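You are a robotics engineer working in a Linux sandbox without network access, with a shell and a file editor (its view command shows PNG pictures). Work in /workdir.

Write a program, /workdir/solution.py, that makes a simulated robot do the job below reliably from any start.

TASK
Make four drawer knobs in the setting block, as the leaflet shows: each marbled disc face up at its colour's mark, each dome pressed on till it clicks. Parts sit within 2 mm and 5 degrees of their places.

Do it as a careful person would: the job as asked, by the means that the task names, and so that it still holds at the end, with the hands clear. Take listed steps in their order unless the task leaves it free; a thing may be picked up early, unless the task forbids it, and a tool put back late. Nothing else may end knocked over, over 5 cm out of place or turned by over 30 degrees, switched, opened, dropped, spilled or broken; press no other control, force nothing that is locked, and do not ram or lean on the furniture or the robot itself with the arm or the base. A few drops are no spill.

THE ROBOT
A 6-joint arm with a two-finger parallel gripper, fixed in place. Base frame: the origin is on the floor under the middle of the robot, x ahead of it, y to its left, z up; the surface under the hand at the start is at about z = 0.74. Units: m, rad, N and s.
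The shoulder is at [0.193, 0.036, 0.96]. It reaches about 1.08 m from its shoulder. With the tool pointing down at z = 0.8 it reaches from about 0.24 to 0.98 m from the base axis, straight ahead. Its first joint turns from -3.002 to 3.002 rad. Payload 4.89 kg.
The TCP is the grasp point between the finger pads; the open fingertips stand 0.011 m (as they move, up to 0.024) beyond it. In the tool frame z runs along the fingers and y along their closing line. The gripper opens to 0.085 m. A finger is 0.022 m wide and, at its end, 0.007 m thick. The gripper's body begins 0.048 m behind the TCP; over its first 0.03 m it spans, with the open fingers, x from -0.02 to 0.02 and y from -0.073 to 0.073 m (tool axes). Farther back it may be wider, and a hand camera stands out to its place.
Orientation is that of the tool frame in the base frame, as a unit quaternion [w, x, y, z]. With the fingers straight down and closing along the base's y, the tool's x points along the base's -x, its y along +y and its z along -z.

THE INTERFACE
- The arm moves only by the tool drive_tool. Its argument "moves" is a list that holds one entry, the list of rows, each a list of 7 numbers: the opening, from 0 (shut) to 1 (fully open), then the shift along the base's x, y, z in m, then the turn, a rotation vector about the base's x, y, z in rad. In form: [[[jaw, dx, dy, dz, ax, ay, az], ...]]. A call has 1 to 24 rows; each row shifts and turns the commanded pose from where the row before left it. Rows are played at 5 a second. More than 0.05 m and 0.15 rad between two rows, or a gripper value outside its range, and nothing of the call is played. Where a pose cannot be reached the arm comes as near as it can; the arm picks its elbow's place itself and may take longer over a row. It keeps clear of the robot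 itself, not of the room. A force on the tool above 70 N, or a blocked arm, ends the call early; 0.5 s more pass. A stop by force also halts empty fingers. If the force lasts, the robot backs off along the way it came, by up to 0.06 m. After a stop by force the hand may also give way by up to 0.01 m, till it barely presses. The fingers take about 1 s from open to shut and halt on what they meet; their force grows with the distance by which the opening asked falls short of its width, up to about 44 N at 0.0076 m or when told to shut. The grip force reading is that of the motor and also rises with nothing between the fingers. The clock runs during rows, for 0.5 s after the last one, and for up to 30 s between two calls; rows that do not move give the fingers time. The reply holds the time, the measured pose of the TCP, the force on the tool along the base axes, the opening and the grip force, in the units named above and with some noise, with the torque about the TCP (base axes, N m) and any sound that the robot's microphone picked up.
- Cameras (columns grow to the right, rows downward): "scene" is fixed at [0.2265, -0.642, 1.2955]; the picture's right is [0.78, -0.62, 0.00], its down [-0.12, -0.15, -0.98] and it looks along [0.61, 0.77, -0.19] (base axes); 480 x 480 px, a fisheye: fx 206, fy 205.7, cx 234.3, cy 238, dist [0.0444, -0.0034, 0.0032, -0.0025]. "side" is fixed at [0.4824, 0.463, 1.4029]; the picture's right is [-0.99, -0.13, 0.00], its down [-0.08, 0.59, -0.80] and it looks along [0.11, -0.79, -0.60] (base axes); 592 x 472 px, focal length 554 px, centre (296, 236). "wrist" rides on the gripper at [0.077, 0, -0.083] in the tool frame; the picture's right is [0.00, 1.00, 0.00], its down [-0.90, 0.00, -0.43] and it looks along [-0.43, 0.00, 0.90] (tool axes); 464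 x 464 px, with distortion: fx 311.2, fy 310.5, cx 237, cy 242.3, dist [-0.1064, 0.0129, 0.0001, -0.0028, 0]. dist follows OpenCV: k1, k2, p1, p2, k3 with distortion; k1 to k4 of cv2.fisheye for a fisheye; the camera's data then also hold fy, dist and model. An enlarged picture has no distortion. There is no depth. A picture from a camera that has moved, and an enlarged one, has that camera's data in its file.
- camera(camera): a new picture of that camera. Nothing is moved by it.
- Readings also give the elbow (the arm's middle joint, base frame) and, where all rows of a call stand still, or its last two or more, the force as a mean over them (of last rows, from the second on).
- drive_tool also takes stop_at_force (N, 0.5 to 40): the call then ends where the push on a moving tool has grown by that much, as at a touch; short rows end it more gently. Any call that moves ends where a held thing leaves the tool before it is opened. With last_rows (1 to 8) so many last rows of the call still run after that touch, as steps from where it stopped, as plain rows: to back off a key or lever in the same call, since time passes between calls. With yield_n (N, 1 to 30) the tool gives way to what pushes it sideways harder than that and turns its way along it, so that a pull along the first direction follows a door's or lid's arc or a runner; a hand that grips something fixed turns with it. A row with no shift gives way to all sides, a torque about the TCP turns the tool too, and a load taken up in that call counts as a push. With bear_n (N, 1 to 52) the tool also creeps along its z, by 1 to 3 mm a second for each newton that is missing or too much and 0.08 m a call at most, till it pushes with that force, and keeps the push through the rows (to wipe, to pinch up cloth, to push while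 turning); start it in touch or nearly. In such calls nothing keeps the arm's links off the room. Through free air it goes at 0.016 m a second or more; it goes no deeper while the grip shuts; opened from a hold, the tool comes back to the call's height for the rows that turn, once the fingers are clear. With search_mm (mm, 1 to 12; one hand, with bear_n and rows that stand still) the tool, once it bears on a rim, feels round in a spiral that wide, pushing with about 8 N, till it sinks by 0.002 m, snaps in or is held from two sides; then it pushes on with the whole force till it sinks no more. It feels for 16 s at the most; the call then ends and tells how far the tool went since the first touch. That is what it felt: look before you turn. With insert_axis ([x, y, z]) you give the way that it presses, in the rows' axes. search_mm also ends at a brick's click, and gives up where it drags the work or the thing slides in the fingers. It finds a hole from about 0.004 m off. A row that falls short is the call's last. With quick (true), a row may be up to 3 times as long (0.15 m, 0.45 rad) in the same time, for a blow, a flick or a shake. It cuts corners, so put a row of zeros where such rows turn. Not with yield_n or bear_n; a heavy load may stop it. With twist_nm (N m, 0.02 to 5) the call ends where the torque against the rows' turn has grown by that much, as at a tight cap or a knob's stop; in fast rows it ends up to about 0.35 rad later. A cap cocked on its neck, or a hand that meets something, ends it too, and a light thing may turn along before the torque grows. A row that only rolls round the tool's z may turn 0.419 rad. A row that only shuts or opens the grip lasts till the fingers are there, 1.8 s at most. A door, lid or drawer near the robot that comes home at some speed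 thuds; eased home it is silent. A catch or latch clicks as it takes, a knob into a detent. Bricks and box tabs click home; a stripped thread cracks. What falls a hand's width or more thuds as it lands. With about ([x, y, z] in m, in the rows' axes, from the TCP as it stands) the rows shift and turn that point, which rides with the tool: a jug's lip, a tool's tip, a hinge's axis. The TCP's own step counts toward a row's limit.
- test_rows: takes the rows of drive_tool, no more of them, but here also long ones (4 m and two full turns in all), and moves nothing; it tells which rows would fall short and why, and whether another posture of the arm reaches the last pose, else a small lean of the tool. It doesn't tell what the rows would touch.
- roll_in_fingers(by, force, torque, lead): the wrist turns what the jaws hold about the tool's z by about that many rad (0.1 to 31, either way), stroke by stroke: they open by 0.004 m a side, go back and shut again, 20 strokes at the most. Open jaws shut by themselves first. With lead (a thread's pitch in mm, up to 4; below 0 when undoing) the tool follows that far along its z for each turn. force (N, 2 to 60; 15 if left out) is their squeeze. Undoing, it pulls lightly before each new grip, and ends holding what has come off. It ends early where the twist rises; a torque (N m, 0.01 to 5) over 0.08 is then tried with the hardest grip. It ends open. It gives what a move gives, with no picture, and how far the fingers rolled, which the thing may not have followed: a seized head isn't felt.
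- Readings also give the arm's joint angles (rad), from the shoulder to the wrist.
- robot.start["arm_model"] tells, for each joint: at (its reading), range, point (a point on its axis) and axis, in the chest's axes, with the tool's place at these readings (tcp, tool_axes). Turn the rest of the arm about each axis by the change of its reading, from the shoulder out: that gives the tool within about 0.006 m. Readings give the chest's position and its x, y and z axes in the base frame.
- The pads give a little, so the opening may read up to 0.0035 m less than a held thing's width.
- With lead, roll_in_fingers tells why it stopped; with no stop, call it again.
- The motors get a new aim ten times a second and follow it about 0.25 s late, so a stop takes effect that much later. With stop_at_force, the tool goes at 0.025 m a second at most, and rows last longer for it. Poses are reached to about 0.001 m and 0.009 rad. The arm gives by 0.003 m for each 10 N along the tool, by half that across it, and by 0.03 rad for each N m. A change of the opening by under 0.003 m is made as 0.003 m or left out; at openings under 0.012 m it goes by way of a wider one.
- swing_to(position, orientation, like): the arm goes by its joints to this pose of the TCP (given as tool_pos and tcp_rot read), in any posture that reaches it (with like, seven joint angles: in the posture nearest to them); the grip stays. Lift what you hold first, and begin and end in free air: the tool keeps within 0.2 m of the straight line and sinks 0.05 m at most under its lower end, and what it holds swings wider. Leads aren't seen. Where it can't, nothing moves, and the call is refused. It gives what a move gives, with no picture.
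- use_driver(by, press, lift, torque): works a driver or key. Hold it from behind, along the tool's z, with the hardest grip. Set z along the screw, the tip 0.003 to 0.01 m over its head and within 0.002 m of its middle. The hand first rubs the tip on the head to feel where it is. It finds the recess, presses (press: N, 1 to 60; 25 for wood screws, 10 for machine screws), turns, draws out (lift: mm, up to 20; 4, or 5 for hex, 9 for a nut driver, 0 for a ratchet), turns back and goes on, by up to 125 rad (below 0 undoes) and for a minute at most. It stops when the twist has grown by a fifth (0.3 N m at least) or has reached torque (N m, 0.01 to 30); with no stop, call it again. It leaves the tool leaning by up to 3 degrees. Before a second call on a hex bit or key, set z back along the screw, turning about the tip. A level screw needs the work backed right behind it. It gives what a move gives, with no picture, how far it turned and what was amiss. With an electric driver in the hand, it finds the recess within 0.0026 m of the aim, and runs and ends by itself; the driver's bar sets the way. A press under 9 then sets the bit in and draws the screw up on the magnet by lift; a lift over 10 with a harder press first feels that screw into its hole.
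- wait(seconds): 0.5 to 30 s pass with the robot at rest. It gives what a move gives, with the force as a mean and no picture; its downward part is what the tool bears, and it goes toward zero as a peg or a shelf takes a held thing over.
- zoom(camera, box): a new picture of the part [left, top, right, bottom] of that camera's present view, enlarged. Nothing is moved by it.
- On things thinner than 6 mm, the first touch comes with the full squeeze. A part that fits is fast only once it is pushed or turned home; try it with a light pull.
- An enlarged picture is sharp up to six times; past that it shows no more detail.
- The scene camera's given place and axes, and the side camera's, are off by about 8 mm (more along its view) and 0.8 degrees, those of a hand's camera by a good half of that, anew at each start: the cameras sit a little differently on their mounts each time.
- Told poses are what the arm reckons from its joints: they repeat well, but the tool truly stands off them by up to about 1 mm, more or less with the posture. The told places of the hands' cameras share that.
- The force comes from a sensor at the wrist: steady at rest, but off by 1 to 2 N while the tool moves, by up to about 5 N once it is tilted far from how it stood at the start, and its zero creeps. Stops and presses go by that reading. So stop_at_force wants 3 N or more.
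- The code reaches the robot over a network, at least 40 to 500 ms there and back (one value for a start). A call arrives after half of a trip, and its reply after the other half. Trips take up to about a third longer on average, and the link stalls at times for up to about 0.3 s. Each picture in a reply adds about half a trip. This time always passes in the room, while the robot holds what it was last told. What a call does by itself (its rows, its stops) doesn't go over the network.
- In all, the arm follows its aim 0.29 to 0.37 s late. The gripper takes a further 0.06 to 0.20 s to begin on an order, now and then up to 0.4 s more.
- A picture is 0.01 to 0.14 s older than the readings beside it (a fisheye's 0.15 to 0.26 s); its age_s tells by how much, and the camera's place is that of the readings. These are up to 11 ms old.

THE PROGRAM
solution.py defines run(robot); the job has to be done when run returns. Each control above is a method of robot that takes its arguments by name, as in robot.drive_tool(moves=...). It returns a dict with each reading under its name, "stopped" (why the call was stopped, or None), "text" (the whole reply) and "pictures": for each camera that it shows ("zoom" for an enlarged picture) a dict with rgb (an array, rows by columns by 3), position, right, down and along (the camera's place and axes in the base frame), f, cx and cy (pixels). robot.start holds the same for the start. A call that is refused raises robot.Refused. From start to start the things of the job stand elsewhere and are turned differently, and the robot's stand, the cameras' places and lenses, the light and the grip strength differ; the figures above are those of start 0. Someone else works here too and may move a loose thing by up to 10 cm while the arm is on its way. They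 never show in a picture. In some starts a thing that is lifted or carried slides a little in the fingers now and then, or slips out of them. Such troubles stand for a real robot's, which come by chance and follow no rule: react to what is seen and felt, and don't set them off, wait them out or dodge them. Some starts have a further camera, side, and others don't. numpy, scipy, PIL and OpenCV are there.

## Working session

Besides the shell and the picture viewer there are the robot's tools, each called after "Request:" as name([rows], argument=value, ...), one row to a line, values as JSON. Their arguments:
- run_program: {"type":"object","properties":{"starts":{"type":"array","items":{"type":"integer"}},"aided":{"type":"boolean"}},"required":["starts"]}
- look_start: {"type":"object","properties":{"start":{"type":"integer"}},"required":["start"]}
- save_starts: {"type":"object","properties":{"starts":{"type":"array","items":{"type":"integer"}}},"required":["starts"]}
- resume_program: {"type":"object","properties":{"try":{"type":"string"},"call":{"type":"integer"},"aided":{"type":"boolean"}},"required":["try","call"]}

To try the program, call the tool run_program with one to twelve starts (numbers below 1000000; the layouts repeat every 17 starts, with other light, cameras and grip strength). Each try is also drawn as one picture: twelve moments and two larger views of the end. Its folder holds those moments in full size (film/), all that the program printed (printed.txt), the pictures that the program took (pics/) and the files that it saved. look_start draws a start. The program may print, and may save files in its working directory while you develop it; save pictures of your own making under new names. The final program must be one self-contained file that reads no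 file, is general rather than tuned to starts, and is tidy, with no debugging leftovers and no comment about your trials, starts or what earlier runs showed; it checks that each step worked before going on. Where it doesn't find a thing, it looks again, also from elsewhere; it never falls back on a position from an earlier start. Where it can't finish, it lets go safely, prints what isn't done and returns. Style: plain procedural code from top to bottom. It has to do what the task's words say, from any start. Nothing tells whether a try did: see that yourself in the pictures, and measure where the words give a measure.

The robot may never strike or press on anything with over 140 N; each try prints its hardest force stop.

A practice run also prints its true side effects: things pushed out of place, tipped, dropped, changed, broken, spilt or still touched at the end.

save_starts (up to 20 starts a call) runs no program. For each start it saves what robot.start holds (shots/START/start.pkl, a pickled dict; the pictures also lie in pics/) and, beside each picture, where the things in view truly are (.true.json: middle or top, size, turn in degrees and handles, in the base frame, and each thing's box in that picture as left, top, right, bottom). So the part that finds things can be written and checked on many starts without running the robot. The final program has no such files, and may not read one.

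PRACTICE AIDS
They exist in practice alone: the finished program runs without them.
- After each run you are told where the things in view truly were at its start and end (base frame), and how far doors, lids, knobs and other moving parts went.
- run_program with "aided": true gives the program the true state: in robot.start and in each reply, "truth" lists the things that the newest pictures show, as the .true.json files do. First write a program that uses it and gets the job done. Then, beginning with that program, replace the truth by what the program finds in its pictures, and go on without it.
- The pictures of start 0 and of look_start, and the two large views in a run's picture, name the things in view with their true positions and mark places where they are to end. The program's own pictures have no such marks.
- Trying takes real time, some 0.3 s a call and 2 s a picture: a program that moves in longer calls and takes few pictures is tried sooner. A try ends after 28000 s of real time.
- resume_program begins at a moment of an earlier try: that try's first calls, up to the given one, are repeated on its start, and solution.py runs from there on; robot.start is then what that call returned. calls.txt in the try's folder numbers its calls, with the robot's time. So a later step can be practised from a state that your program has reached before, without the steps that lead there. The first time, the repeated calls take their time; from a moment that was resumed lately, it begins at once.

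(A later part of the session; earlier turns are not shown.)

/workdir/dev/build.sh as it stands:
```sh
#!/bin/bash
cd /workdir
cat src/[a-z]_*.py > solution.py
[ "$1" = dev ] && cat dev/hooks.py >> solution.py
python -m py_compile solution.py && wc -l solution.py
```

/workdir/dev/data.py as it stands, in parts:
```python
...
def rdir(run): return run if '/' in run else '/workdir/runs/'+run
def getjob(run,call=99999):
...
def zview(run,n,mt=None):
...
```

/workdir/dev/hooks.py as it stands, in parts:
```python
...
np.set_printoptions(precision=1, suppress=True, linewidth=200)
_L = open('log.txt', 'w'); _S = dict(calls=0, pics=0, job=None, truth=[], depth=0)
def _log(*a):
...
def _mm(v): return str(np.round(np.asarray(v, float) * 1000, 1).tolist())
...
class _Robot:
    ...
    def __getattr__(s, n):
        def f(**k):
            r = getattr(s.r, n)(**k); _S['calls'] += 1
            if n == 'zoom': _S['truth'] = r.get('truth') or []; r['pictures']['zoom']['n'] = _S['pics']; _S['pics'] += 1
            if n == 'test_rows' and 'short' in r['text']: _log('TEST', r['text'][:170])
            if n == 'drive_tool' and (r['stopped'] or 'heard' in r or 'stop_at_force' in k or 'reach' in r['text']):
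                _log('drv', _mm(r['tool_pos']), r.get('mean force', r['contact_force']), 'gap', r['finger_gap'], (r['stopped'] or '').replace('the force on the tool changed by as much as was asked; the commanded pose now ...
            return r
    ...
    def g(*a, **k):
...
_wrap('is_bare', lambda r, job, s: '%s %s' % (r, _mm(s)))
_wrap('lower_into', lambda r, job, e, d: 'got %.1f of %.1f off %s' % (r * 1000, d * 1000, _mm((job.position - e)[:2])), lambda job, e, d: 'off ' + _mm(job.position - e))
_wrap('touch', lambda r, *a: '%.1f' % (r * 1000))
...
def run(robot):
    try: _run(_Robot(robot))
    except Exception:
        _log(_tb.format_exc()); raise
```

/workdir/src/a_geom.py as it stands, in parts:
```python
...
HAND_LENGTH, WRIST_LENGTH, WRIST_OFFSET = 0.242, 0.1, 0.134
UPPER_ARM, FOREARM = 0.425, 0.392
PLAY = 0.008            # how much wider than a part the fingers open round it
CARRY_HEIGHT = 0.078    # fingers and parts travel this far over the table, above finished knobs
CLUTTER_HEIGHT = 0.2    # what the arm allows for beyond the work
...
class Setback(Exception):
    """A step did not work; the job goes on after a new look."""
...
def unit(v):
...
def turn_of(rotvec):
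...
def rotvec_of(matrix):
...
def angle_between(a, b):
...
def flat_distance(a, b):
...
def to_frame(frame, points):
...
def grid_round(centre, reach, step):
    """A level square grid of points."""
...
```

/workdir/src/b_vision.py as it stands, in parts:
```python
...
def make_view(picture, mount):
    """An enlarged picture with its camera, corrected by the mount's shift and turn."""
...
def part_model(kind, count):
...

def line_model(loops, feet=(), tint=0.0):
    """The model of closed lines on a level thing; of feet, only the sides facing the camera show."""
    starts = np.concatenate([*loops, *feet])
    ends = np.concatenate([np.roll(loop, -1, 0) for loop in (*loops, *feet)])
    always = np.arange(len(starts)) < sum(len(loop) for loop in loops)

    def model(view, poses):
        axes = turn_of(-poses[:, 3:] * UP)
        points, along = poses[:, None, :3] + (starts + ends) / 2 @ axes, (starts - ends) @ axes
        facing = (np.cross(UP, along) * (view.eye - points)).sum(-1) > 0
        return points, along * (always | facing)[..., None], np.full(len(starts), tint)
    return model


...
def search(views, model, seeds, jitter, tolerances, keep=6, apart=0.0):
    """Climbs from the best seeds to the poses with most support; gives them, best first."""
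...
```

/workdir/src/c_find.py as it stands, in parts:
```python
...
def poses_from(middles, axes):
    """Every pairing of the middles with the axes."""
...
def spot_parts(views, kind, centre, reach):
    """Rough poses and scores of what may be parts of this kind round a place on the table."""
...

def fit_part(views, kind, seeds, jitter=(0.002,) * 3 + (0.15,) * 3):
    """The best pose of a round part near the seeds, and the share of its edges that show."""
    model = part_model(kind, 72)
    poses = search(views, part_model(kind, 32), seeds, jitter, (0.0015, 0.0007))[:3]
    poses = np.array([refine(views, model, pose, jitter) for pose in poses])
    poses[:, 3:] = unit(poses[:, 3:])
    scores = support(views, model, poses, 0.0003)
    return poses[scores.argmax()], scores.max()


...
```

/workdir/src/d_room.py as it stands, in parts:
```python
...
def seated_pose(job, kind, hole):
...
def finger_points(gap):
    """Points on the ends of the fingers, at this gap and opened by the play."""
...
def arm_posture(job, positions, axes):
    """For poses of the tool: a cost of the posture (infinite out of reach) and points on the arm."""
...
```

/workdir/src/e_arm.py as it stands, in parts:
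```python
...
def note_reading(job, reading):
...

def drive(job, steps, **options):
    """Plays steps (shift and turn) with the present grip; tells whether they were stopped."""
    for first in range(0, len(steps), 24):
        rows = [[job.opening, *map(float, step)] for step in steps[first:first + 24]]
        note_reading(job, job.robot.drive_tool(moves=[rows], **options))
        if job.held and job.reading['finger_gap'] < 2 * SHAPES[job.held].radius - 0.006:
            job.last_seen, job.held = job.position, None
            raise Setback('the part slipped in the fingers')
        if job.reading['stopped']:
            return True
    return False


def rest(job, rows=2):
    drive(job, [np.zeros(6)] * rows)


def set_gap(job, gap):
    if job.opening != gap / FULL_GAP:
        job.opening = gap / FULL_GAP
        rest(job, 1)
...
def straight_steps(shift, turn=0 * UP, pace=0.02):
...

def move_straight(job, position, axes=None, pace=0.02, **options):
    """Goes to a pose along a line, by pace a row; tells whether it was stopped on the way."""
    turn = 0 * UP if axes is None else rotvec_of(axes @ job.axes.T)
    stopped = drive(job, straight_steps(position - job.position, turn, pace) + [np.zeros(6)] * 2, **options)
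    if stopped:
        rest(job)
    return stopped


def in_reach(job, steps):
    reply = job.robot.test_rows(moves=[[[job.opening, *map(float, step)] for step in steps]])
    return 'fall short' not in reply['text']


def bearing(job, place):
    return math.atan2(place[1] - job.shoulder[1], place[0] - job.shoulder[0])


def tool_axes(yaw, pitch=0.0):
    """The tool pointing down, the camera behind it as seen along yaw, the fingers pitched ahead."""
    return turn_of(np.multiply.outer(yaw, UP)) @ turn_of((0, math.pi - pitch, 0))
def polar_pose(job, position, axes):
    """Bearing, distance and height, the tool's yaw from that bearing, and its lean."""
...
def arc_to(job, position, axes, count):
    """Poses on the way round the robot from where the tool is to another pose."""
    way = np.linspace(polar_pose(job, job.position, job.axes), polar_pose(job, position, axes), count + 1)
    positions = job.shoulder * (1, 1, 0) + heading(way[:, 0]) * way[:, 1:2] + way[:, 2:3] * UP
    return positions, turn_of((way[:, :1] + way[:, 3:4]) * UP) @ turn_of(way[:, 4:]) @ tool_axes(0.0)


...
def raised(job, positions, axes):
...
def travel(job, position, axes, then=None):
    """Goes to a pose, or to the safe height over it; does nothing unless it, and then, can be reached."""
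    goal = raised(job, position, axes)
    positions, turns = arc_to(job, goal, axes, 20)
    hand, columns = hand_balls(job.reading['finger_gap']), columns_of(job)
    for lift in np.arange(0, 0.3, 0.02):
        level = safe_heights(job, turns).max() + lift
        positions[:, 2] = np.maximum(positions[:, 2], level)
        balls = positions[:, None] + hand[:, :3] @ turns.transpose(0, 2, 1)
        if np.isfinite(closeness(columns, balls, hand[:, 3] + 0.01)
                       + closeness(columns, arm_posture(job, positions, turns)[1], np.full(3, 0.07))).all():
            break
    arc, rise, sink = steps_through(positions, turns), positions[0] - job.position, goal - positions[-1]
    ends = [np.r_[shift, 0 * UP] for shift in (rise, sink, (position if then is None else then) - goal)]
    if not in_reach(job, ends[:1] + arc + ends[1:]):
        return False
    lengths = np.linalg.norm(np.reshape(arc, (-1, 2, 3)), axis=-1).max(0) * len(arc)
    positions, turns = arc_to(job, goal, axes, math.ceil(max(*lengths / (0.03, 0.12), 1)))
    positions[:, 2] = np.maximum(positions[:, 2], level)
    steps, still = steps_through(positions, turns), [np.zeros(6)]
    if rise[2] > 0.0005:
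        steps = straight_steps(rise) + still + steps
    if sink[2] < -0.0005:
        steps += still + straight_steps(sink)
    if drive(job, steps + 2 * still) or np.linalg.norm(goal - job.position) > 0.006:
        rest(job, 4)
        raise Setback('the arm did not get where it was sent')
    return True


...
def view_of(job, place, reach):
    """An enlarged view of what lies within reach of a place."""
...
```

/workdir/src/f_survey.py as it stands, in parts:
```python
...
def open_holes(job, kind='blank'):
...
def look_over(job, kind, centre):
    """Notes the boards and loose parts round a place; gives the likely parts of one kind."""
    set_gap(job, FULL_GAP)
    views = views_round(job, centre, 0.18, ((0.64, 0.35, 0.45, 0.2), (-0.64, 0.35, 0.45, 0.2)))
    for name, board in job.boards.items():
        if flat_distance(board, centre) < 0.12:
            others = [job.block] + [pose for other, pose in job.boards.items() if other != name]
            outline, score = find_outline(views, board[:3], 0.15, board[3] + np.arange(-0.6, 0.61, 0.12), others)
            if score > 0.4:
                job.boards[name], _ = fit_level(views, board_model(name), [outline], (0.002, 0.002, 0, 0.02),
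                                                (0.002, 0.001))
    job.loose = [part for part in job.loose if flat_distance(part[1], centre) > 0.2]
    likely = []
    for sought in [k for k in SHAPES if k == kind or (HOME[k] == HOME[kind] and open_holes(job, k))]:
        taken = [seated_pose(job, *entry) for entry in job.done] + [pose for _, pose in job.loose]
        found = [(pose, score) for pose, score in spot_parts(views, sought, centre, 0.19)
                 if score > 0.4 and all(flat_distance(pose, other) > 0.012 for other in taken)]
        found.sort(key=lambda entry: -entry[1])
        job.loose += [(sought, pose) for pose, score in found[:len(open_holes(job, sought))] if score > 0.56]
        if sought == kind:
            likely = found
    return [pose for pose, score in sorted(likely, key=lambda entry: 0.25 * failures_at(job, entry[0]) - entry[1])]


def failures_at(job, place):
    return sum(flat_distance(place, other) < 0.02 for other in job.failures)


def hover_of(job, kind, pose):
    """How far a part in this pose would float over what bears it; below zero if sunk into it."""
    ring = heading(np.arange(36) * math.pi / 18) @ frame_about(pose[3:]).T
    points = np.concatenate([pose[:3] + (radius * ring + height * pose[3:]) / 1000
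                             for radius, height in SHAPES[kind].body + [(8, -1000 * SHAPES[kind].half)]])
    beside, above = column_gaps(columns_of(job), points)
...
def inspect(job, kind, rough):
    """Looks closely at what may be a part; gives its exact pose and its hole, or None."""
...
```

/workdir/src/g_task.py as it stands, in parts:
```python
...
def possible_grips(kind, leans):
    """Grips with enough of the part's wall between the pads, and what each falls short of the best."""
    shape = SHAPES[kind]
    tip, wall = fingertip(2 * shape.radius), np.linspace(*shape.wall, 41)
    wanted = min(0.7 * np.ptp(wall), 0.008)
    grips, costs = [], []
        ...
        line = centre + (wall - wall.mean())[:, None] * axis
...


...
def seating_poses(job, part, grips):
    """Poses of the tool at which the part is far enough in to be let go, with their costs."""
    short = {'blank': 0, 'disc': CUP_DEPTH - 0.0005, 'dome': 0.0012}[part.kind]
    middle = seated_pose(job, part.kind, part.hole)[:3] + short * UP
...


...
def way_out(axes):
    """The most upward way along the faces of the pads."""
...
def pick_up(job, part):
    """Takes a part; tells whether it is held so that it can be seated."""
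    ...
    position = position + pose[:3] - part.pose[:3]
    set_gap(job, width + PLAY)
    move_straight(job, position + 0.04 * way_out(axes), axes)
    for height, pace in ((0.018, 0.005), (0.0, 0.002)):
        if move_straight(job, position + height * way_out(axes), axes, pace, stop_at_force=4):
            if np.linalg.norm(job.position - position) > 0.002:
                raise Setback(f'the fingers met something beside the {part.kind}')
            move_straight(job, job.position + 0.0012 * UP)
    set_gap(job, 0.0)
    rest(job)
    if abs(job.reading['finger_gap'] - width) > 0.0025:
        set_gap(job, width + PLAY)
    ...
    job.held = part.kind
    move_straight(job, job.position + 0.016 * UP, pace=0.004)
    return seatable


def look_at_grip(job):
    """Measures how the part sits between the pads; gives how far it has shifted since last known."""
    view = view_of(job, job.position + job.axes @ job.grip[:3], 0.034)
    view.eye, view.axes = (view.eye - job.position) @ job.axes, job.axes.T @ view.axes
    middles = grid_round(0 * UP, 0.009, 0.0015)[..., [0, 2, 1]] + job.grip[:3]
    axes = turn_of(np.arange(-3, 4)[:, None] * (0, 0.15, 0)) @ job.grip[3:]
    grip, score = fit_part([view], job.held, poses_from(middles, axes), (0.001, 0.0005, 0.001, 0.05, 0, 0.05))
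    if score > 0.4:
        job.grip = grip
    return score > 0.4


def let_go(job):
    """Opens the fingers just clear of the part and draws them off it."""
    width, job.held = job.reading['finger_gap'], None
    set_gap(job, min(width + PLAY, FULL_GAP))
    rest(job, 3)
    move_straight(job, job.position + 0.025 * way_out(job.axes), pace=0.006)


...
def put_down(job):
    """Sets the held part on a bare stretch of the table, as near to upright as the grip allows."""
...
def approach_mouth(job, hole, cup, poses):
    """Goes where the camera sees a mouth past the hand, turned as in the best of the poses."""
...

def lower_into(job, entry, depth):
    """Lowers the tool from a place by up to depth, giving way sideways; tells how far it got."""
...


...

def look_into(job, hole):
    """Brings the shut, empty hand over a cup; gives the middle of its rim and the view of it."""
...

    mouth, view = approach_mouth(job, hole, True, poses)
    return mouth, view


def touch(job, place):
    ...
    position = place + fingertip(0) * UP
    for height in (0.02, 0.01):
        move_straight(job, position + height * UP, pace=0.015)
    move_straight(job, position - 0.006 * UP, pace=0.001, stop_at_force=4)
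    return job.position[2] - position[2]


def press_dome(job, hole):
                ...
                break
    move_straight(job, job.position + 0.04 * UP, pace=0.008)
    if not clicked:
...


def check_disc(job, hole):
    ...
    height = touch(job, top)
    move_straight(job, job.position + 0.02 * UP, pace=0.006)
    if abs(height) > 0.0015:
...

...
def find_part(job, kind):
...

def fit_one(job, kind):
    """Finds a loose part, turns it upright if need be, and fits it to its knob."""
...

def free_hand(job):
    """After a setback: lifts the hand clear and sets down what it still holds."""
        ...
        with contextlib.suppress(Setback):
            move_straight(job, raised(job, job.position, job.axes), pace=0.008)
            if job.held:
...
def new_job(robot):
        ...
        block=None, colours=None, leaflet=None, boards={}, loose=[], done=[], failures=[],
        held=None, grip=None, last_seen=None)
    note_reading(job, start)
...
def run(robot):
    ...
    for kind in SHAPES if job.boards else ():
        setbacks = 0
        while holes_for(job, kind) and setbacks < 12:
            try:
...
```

```bash
cd /workdir
python - <<'E'
def sub(f,*pairs):
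    s=open(f).read()
    for a,b in pairs:
        if isinstance(a,tuple): i=s.index(a[0]); j=s.index(a[1],i); s=s[:i]+b+s[j:]
        else:
            assert s.count(a)==1,(f,a,s.count(a)); s=s.replace(a,b)
    open(f,'w').write(s)
import inspect
open('dev/ed.py','w').write('''def sub(f,*pairs):
    f=f if '/' in f else __import__('glob').glob('/workdir/src/'+f+'_*.py')[0]
    s=open(f).read()
    for a,b in pairs:
        if isinstance(a,tuple): i=s.index(a[0]); j=s.index(a[1],i+1) if a[1] else len(s); s=s[:i]+b+s[j:]
        else:
            assert s.count(a)==1,(f,a,s.count(a)); s=s.replace(a,b)
    open(f,'w').write(s)
''')
E
python - <<'E'
exec(open('/workdir/dev/ed.py').read())
sub('a',("UPPER_ARM, FOREARM = 0.425, 0.392\n","UPPER_ARM, FOREARM = 0.425, 0.392\nJOINT_STEP = math.radians(0.1)\n"))
sub('b',("def line_model(",'''def held_model(kind, count):
    """A part in the tool's frame, without the edges that run along the pads."""
    whole = part_model(kind, count)

    def model(view, poses):
        points, along, tint = whole(view, poses)
        return points, along * (abs(points[..., 1:2] - poses[:, None, 1:2]) < 0.85 * SHAPES[kind].radius), tint
    return model


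def line_model('''))
sub('c',(("def fit_part(","    poses = np.array([refine"),'''def fit_part(views, kind, seeds, jitter=(0.002,) * 3 + (0.15,) * 3, outline=part_model):
    """The best pose of a round part near the seeds, and the share of its edges that show."""
    model = outline(kind, 72)
    poses = search(views, outline(kind, 32), seeds, jitter, (0.0015, 0.0007))[:3]
'''))
sub('e',(("def drive(","def rest("),'''def drive(job, steps, **options):
    """Plays steps (shift and turn) with the present grip; tells whether they were stopped.

    The tool stands up to a joint's step off the commanded place, so that is kept track of as aim."""
    for first in range(0, len(steps), 24):
        way = np.cumsum(steps[first:first + 24], 0).round(4)
        rows = [[job.opening, *step] for step in np.diff(way, axis=0, prepend=0).tolist()]
        note_reading(job, job.robot.drive_tool(moves=[rows], **options))
        job.aim = job.aim + way[-1, :3]
        miss = job.position - job.aim
        job.aim += miss * np.where(abs(miss) > 0.0015, 1, 0.2 * way.any())
        if job.held and job.reading['finger_gap'] < 2 * SHAPES[job.held].radius - 0.006:
            job.last_seen, job.held = job.position, None
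            raise Setback('the part slipped in the fingers')
        if job.reading['stopped']:
            return True
    return False


'''),(("def move_straight(","def in_reach("),'''def move_straight(job, position, axes=None, pace=0.02, **options):
    """Goes to a pose along a line, by pace a row; tells whether it was stopped on the way."""
    turn = 0 * UP if axes is None else rotvec_of(axes @ job.axes.T)
    return drive(job, straight_steps(position - job.aim, turn, pace), **options)


def trim(job, position, sideways_only=False):
    """Brings the tool over a place with the wrist joints alone, whose steps are the finest."""
    for _ in range(3):
        knee, end, _ = arm_posture(job, job.position[None], job.axes[None])[1][0]
        joints = unit(np.array([job.position - HAND_LENGTH * job.axes[:, 2], end]) - knee)
        levers = np.cross(joints, job.position - knee)
        counts = np.rint(np.linalg.lstsq(levers.T[:2], (position - job.position)[:2])[0] / JOINT_STEP)
        turns = np.clip(counts, -4, 4) * (1, not sideways_only) * JOINT_STEP
        if not turns.any():
            return
        drive(job, [np.r_[turns @ levers, turns @ joints]])


'''),("polar_pose(job, job.position, job.axes), polar","polar_pose(job, job.aim, job.axes), polar"),
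("positions[0] - job.position, goal","positions[0] - job.aim, goal"),("steps + 2 * still","steps + still"))
sub('f',(("    job.loose = [part for part in job.loose if flat_distance(part[1], centre) > 0.2]","def failures_at"),'''    job.loose = [part for part in job.loose if flat_distance(part[1], centre) > 0.2]
    likely = []
    for sought in [k for k in SHAPES if k == kind or (HOME[k] == HOME[kind] and open_holes(job, k))]:
        found = [(pose, score - doubt_at(job, pose)) for pose, score in spot_parts(views, sought, centre, 0.19)]
        found.sort(key=lambda entry: -entry[1])
        job.loose += [(sought, pose) for pose, score in found[:len(open_holes(job, sought))] if score > 0.56]
        if sought == kind:
            likely = [(0.25 * failures_at(job, pose) - score, pose) for pose, score in found if score > 0.44]
    return [pose for _, pose in sorted(likely, key=lambda entry: entry[0])]


def doubt_at(job, pose):
    """What speaks against a part that seems to lie here: the leaflet's print, or other parts."""
    if job.leaflet is not None:
        x, y, _ = to_frame(job.leaflet, pose[:3])
        if abs(x) < LEAFLET_HALF_WIDTH + 0.3 * y and y > -0.005:
            return 1.0
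    beside_knob = any(flat_distance(pose, seated_pose(job, *entry)) < 0.045 for entry in job.done)
    return 0.3 * beside_knob + any(flat_distance(pose, other) < 0.016 for _, other in job.loose)


'''))
sub('g',("wanted = min(0.7 * np.ptp(wall), 0.008)","wanted = min(0.9 * np.ptp(wall), 0.0075)"),
("'disc': CUP_DEPTH - 0.0005","'disc': CUP_DEPTH + 0.002"),
(("    set_gap(job, width + PLAY)\n    move_straight(job, position + 0.04","    if abs(job.reading['finger_gap'] - width)"),'''    set_gap(job, width + PLAY)
    for height, pace in ((0.018, 0.005), (0.0, 0.002)):
        if move_straight(job, position + height * way_out(axes), axes, pace, stop_at_force=4):
            if np.linalg.norm(job.position - position) > 0.002:
                raise Setback(f'the fingers met something beside the {part.kind}')
            move_straight(job, job.aim + 0.0012 * UP)
    trim(job, position)
    job.grip[:3] = (pose[:3] - job.position) @ job.axes * (1, 0, 1)
    set_gap(job, 0.0)
'''),("move_straight(job, job.position + 0.016 * UP","move_straight(job, job.aim + 0.016 * UP"),
(("def look_at_grip(","def let_go("),'''def look_at_grip(job):
    """Measures how the part sits between the pads."""
    view = view_of(job, job.position + job.axes @ job.grip[:3], 0.034)
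    view.eye, view.axes = (view.eye - job.position) @ job.axes, job.axes.T @ view.axes
    kept, kept_score = fit_part([view], job.held, job.grip[None], (0.0005, 0.0005, 0, 0, 0, 0), held_model)
    middles = grid_round(0 * UP, 0.009, 0.0015)[..., [0, 2, 1]] + job.grip[:3]
    axes = turn_of(np.arange(-3, 4)[:, None] * (0, 0.15, 0)) @ job.grip[3:]
    slid, slid_score = fit_part([view], job.held, poses_from(middles, axes),
                                (0.001, 0.0005, 0.001, 0.05, 0, 0.05), held_model)
    if np.linalg.norm(kept - job.grip) < 0.0015 and kept_score > slid_score - 0.15:
        job.grip = kept
    elif slid_score > 0.4:
        job.grip = slid


'''),("    rest(job, 3)\n    move_straight(job, job.position + 0.025","    move_straight(job, job.aim + 0.025"),
(("def lower_into(","def look_into("),'''def lower_into(job, entry, axes, depth):
    """Lowers the tool through the place where the part enters; tells how far beyond it got."""
    move_straight(job, entry + 0.025 * UP, axes)
    if not move_straight(job, entry + 0.003 * UP, pace=0.004, stop_at_force=4):
        trim(job, entry, sideways_only=True)
        move_straight(job, job.aim - (depth + 0.006) * UP, pace=0.0012, stop_at_force=4)
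    return entry[2] - job.position[2]


def seat(job, part):
    """Lowers the held part into its hole or cup and lets it go there."""
    shape = SHAPES[part.kind]
    for _ in range(3):
        mouth, _ = approach_mouth(job, part.hole, part.kind != 'blank',
                                  lambda: seating_poses(job, part, job.grip[None]))
        look_at_grip(job)
        axis = job.axes @ job.grip[3:]
        axes = turn_of(unit(np.cross(axis, UP)) * angle_between(axis, UP)) @ job.axes
        foot = axes @ (job.grip[:3] - shape.half * job.grip[3:])
        free = (finger_points(2 * shape.radius) @ axes[2]).min() - foot[2]
        depth = min(free, {'blank': HOLE_DEPTH, 'disc': CUP_DEPTH, 'dome': 0.0038}[part.kind])
        job.begun = part.hole
        if lower_into(job, mouth - foot, axes, depth) > depth - 0.0018:
            if part.kind == 'disc':
                move_straight(job, job.aim + 0.0006 * UP)
                trim(job, mouth - foot)
            job.last_seen = mouth
            let_go(job)
            return
        move_straight(job, job.aim + 0.02 * UP, pace=0.004)
    raise Setback(f'the {part.kind} does not go in')


'''),
("    mouth, view = approach_mouth(job, hole, True, poses)\n    return mouth, view","    return approach_mouth(job, hole, True, poses)"),
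(("    for height in (0.02, 0.01):","    return job.position[2] - position[2]"),'''    move_straight(job, position + 0.025 * UP)
    if not move_straight(job, position + 0.005 * UP, pace=0.003, stop_at_force=4):
        move_straight(job, position - 0.006 * UP, pace=0.0012, stop_at_force=4)
'''),("move_straight(job, job.position + 0.04 * UP","move_straight(job, job.aim + 0.04 * UP"),
("move_straight(job, job.position + 0.02 * UP, pace=0.006)","move_straight(job, job.aim + 0.02 * UP, pace=0.006)"),
(("def fit_one(","def free_hand("),'''def fetch(job, kind):
    """Finds a loose part and takes it so that it can be seated, turning it upright if need be."""
    part = find_part(job, kind)
    for _ in range(5):
        job.last_seen = part.pose[:3]
        try:
            if pick_up(job, part):
                return part
        except Setback:
            job.failures.append(part.pose)
            raise
        part = inspect(job, kind, put_down(job))
        if not part:
            break
    raise Setback(f'the {kind} did not come to lie upright')


def fit_one(job, kind):
    """Fits one more part to its knob and checks it there."""
    if job.begun is None:
        seat(job, fetch(job, kind))
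    hole, job.begun = job.begun, None
    {'blank': look_into, 'disc': check_disc, 'dome': press_dome}[kind](job, hole)
    job.done.append((kind, hole))
    job.last_seen = None


'''),("raised(job, job.position, job.axes)","raised(job, job.aim, job.axes)"),
("held=None, grip=None, last_seen=None)","aim=np.array(start['tool_pos']), held=None, grip=None, last_seen=None, begun=None)"),
("        setbacks = 0\n","        setbacks, job.last_seen, job.begun = 0, None, None\n"))
sub('dev/hooks.py',("lambda r, job, e, d: 'got %.1f of %.1f off %s' % (r * 1000, d * 1000, _mm((job.position - e)[:2])), lambda job, e, d: 'off ' + _mm(job.position - e))","lambda r, job, e, a, d, *x: 'got %.1f of %.1f off %s' % (r * 1000, d * 1000, _mm((job.position - e)[:2])))\n_wrap('trim', lambda r, job, p, **k: 'off %s aim %s' % (_mm(job.position - p), _mm(job.aim - p)))"),
("            r = getattr(s.r, n)(**k)","            if _S['calls'] > _CAP: raise SystemError('cap')\n            r = getattr(s.r, n)(**k)"),
("_L = open","_CAP = 900\n_L = open"),("    except Exception:\n        _log(_tb","    except SystemError: print('CAPPED')\n    except Exception:\n        _log(_tb"))
E
cat > /tmp/a.py <<'E'
exec(open('/workdir/dev/data.py').read())
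import re
r='008_start0'; job=getjob(r); g=None
for l in open(rdir(r)+'/log.txt'):
    m=re.search(r'reach_for .* grip (\[.*?\]) tilt 180',l)
    if m: g=np.r_[np.array(eval(m[1]))/1000,0,0,-1]
    m=re.search(r'fit_part \[(\d+)\] (\w+) (\[.*?\])',l)
    if m and eval(m[3])[2]<100 and g is not None:
        v=zview(r,int(m[1])); v=make_view(dict(v.picture,position=job.camera_place,**dict(zip(('right','down','along'),job.camera_axes.T))),job.mount)
        a,sa=fit_part([v],m[2],g[None],(.0005,.0005,0,0,0,0),held_model)
        b,sb=fit_part([v],m[2],poses_from(grid_round(0*UP,.009,.0015)[...,[0,2,1]]+g[:3],turn_of(np.arange(-3,4)[:,None]*(0,.15,0))@g[3:]),(.001,.0005,.001,.05,0,.05),held_model)
        print(m[1],m[2],(a-g)[:3]*1000,round(sa,2),(b-g)[:3]*1000,round(b[3]*57,1),round(sb,2)); g=None
E
python /tmp/a.py; dev/build.sh dev
```

```text
18 blank [-0.35 -0.46  0.  ] 0.98 [-1.94 -0.44  1.58] -2.2 0.97
26 blank [-0.33 -0.49  0.  ] 0.97 [-2.06 -0.48  1.76] -2.2 0.97
34 blank [-0.52 -0.4   0.  ] 0.96 [-1.71 -0.39  1.16] -2.0 0.96
42 blank [ 0.29 -0.36  0.  ] 0.97 [-1.4  -0.34  1.7 ] -1.8 0.97
55 disc [ 0.19 -0.48  0.  ] 0.95 [ 0.2  -0.46  0.09] -0.8 0.97
64 disc [ 0.24 -0.43  0.  ] 0.93 [ 0.27 -0.44  0.03] -0.7 0.94
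72 disc [-0.21 -0.44  0.  ] 0.94 [ 0.58 -0.45 -1.13] -0.8 0.95
282 dome [ 0.55 -0.55  0.  ] 0.68 [-8.18 -0.41 17.45] -18.0 0.73
294 dome [ 0.29 -0.43  0.  ] 0.66 [-2.97 -0.39  6.71] -11.8 0.67
308 dome [ 0.33 -0.46  0.  ] 0.68 [-3.55 -0.42  7.96] -12.4 0.66
323 dome [ 0.17 -0.43  0.  ] 0.66 [-4.19 -0.43  9.12] -13.1 0.69
338 dome [ 0.98 -0.45  0.  ] 0.8 [ 0.54 -0.44  0.94] 0.1 0.81
352 dome [-0.2  -0.46  0.  ] 0.68 [-5.35 -0.39 10.77] -14.6 0.68
383 dome [ 1.05 -0.41  0.  ] 0.65 [-2.4  -0.43  6.88] -11.2 0.66
398 dome [ 0.72 -0.47  0.  ] 0.66 [-3.18 -0.42  8.12] -12.3 0.68
413 dome [ 0.28 -0.43  0.  ] 0.65 [-3.85 -0.39  8.52] -13.0 0.68
428 dome [ 0.81 -0.43  0.  ] 0.68 [-2.39 -0.46  6.69] -11.9 0.67
443 dome [-0.87 -0.44  0.  ] 0.83 [-2.53 -1.07  3.46] 12.6 0.68
1524 solution.py
```

```bash
cd /workdir && ls && wc -l src/* dev/* && cat dev/build.sh
```

```text
__pycache__
dev
my
pics
runs
shots
solution.py
src
start0
  128 src/a_geom.py
  299 src/b_vision.py
  145 src/c_find.py
  141 src/d_room.py
  190 src/e_arm.py
  157 src/f_survey.py
  393 src/g_task.py
   66 dev/an.py
   71 dev/base.py
    5 dev/build.sh
   40 dev/data.py
   29 dev/e1.py
   37 dev/e2.py
   85 dev/e3.py
   39 dev/e4.py
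    8 dev/ed.py
   71 dev/hooks.py
   10 dev/mont.py
    7 dev/show.py
 1921 total
#!/bin/bash
cd /workdir
cat src/[a-z]_*.py > solution.py
[ "$1" = dev ] && cat dev/hooks.py >> solution.py
python -m py_compile solution.py && wc -l solution.py
```

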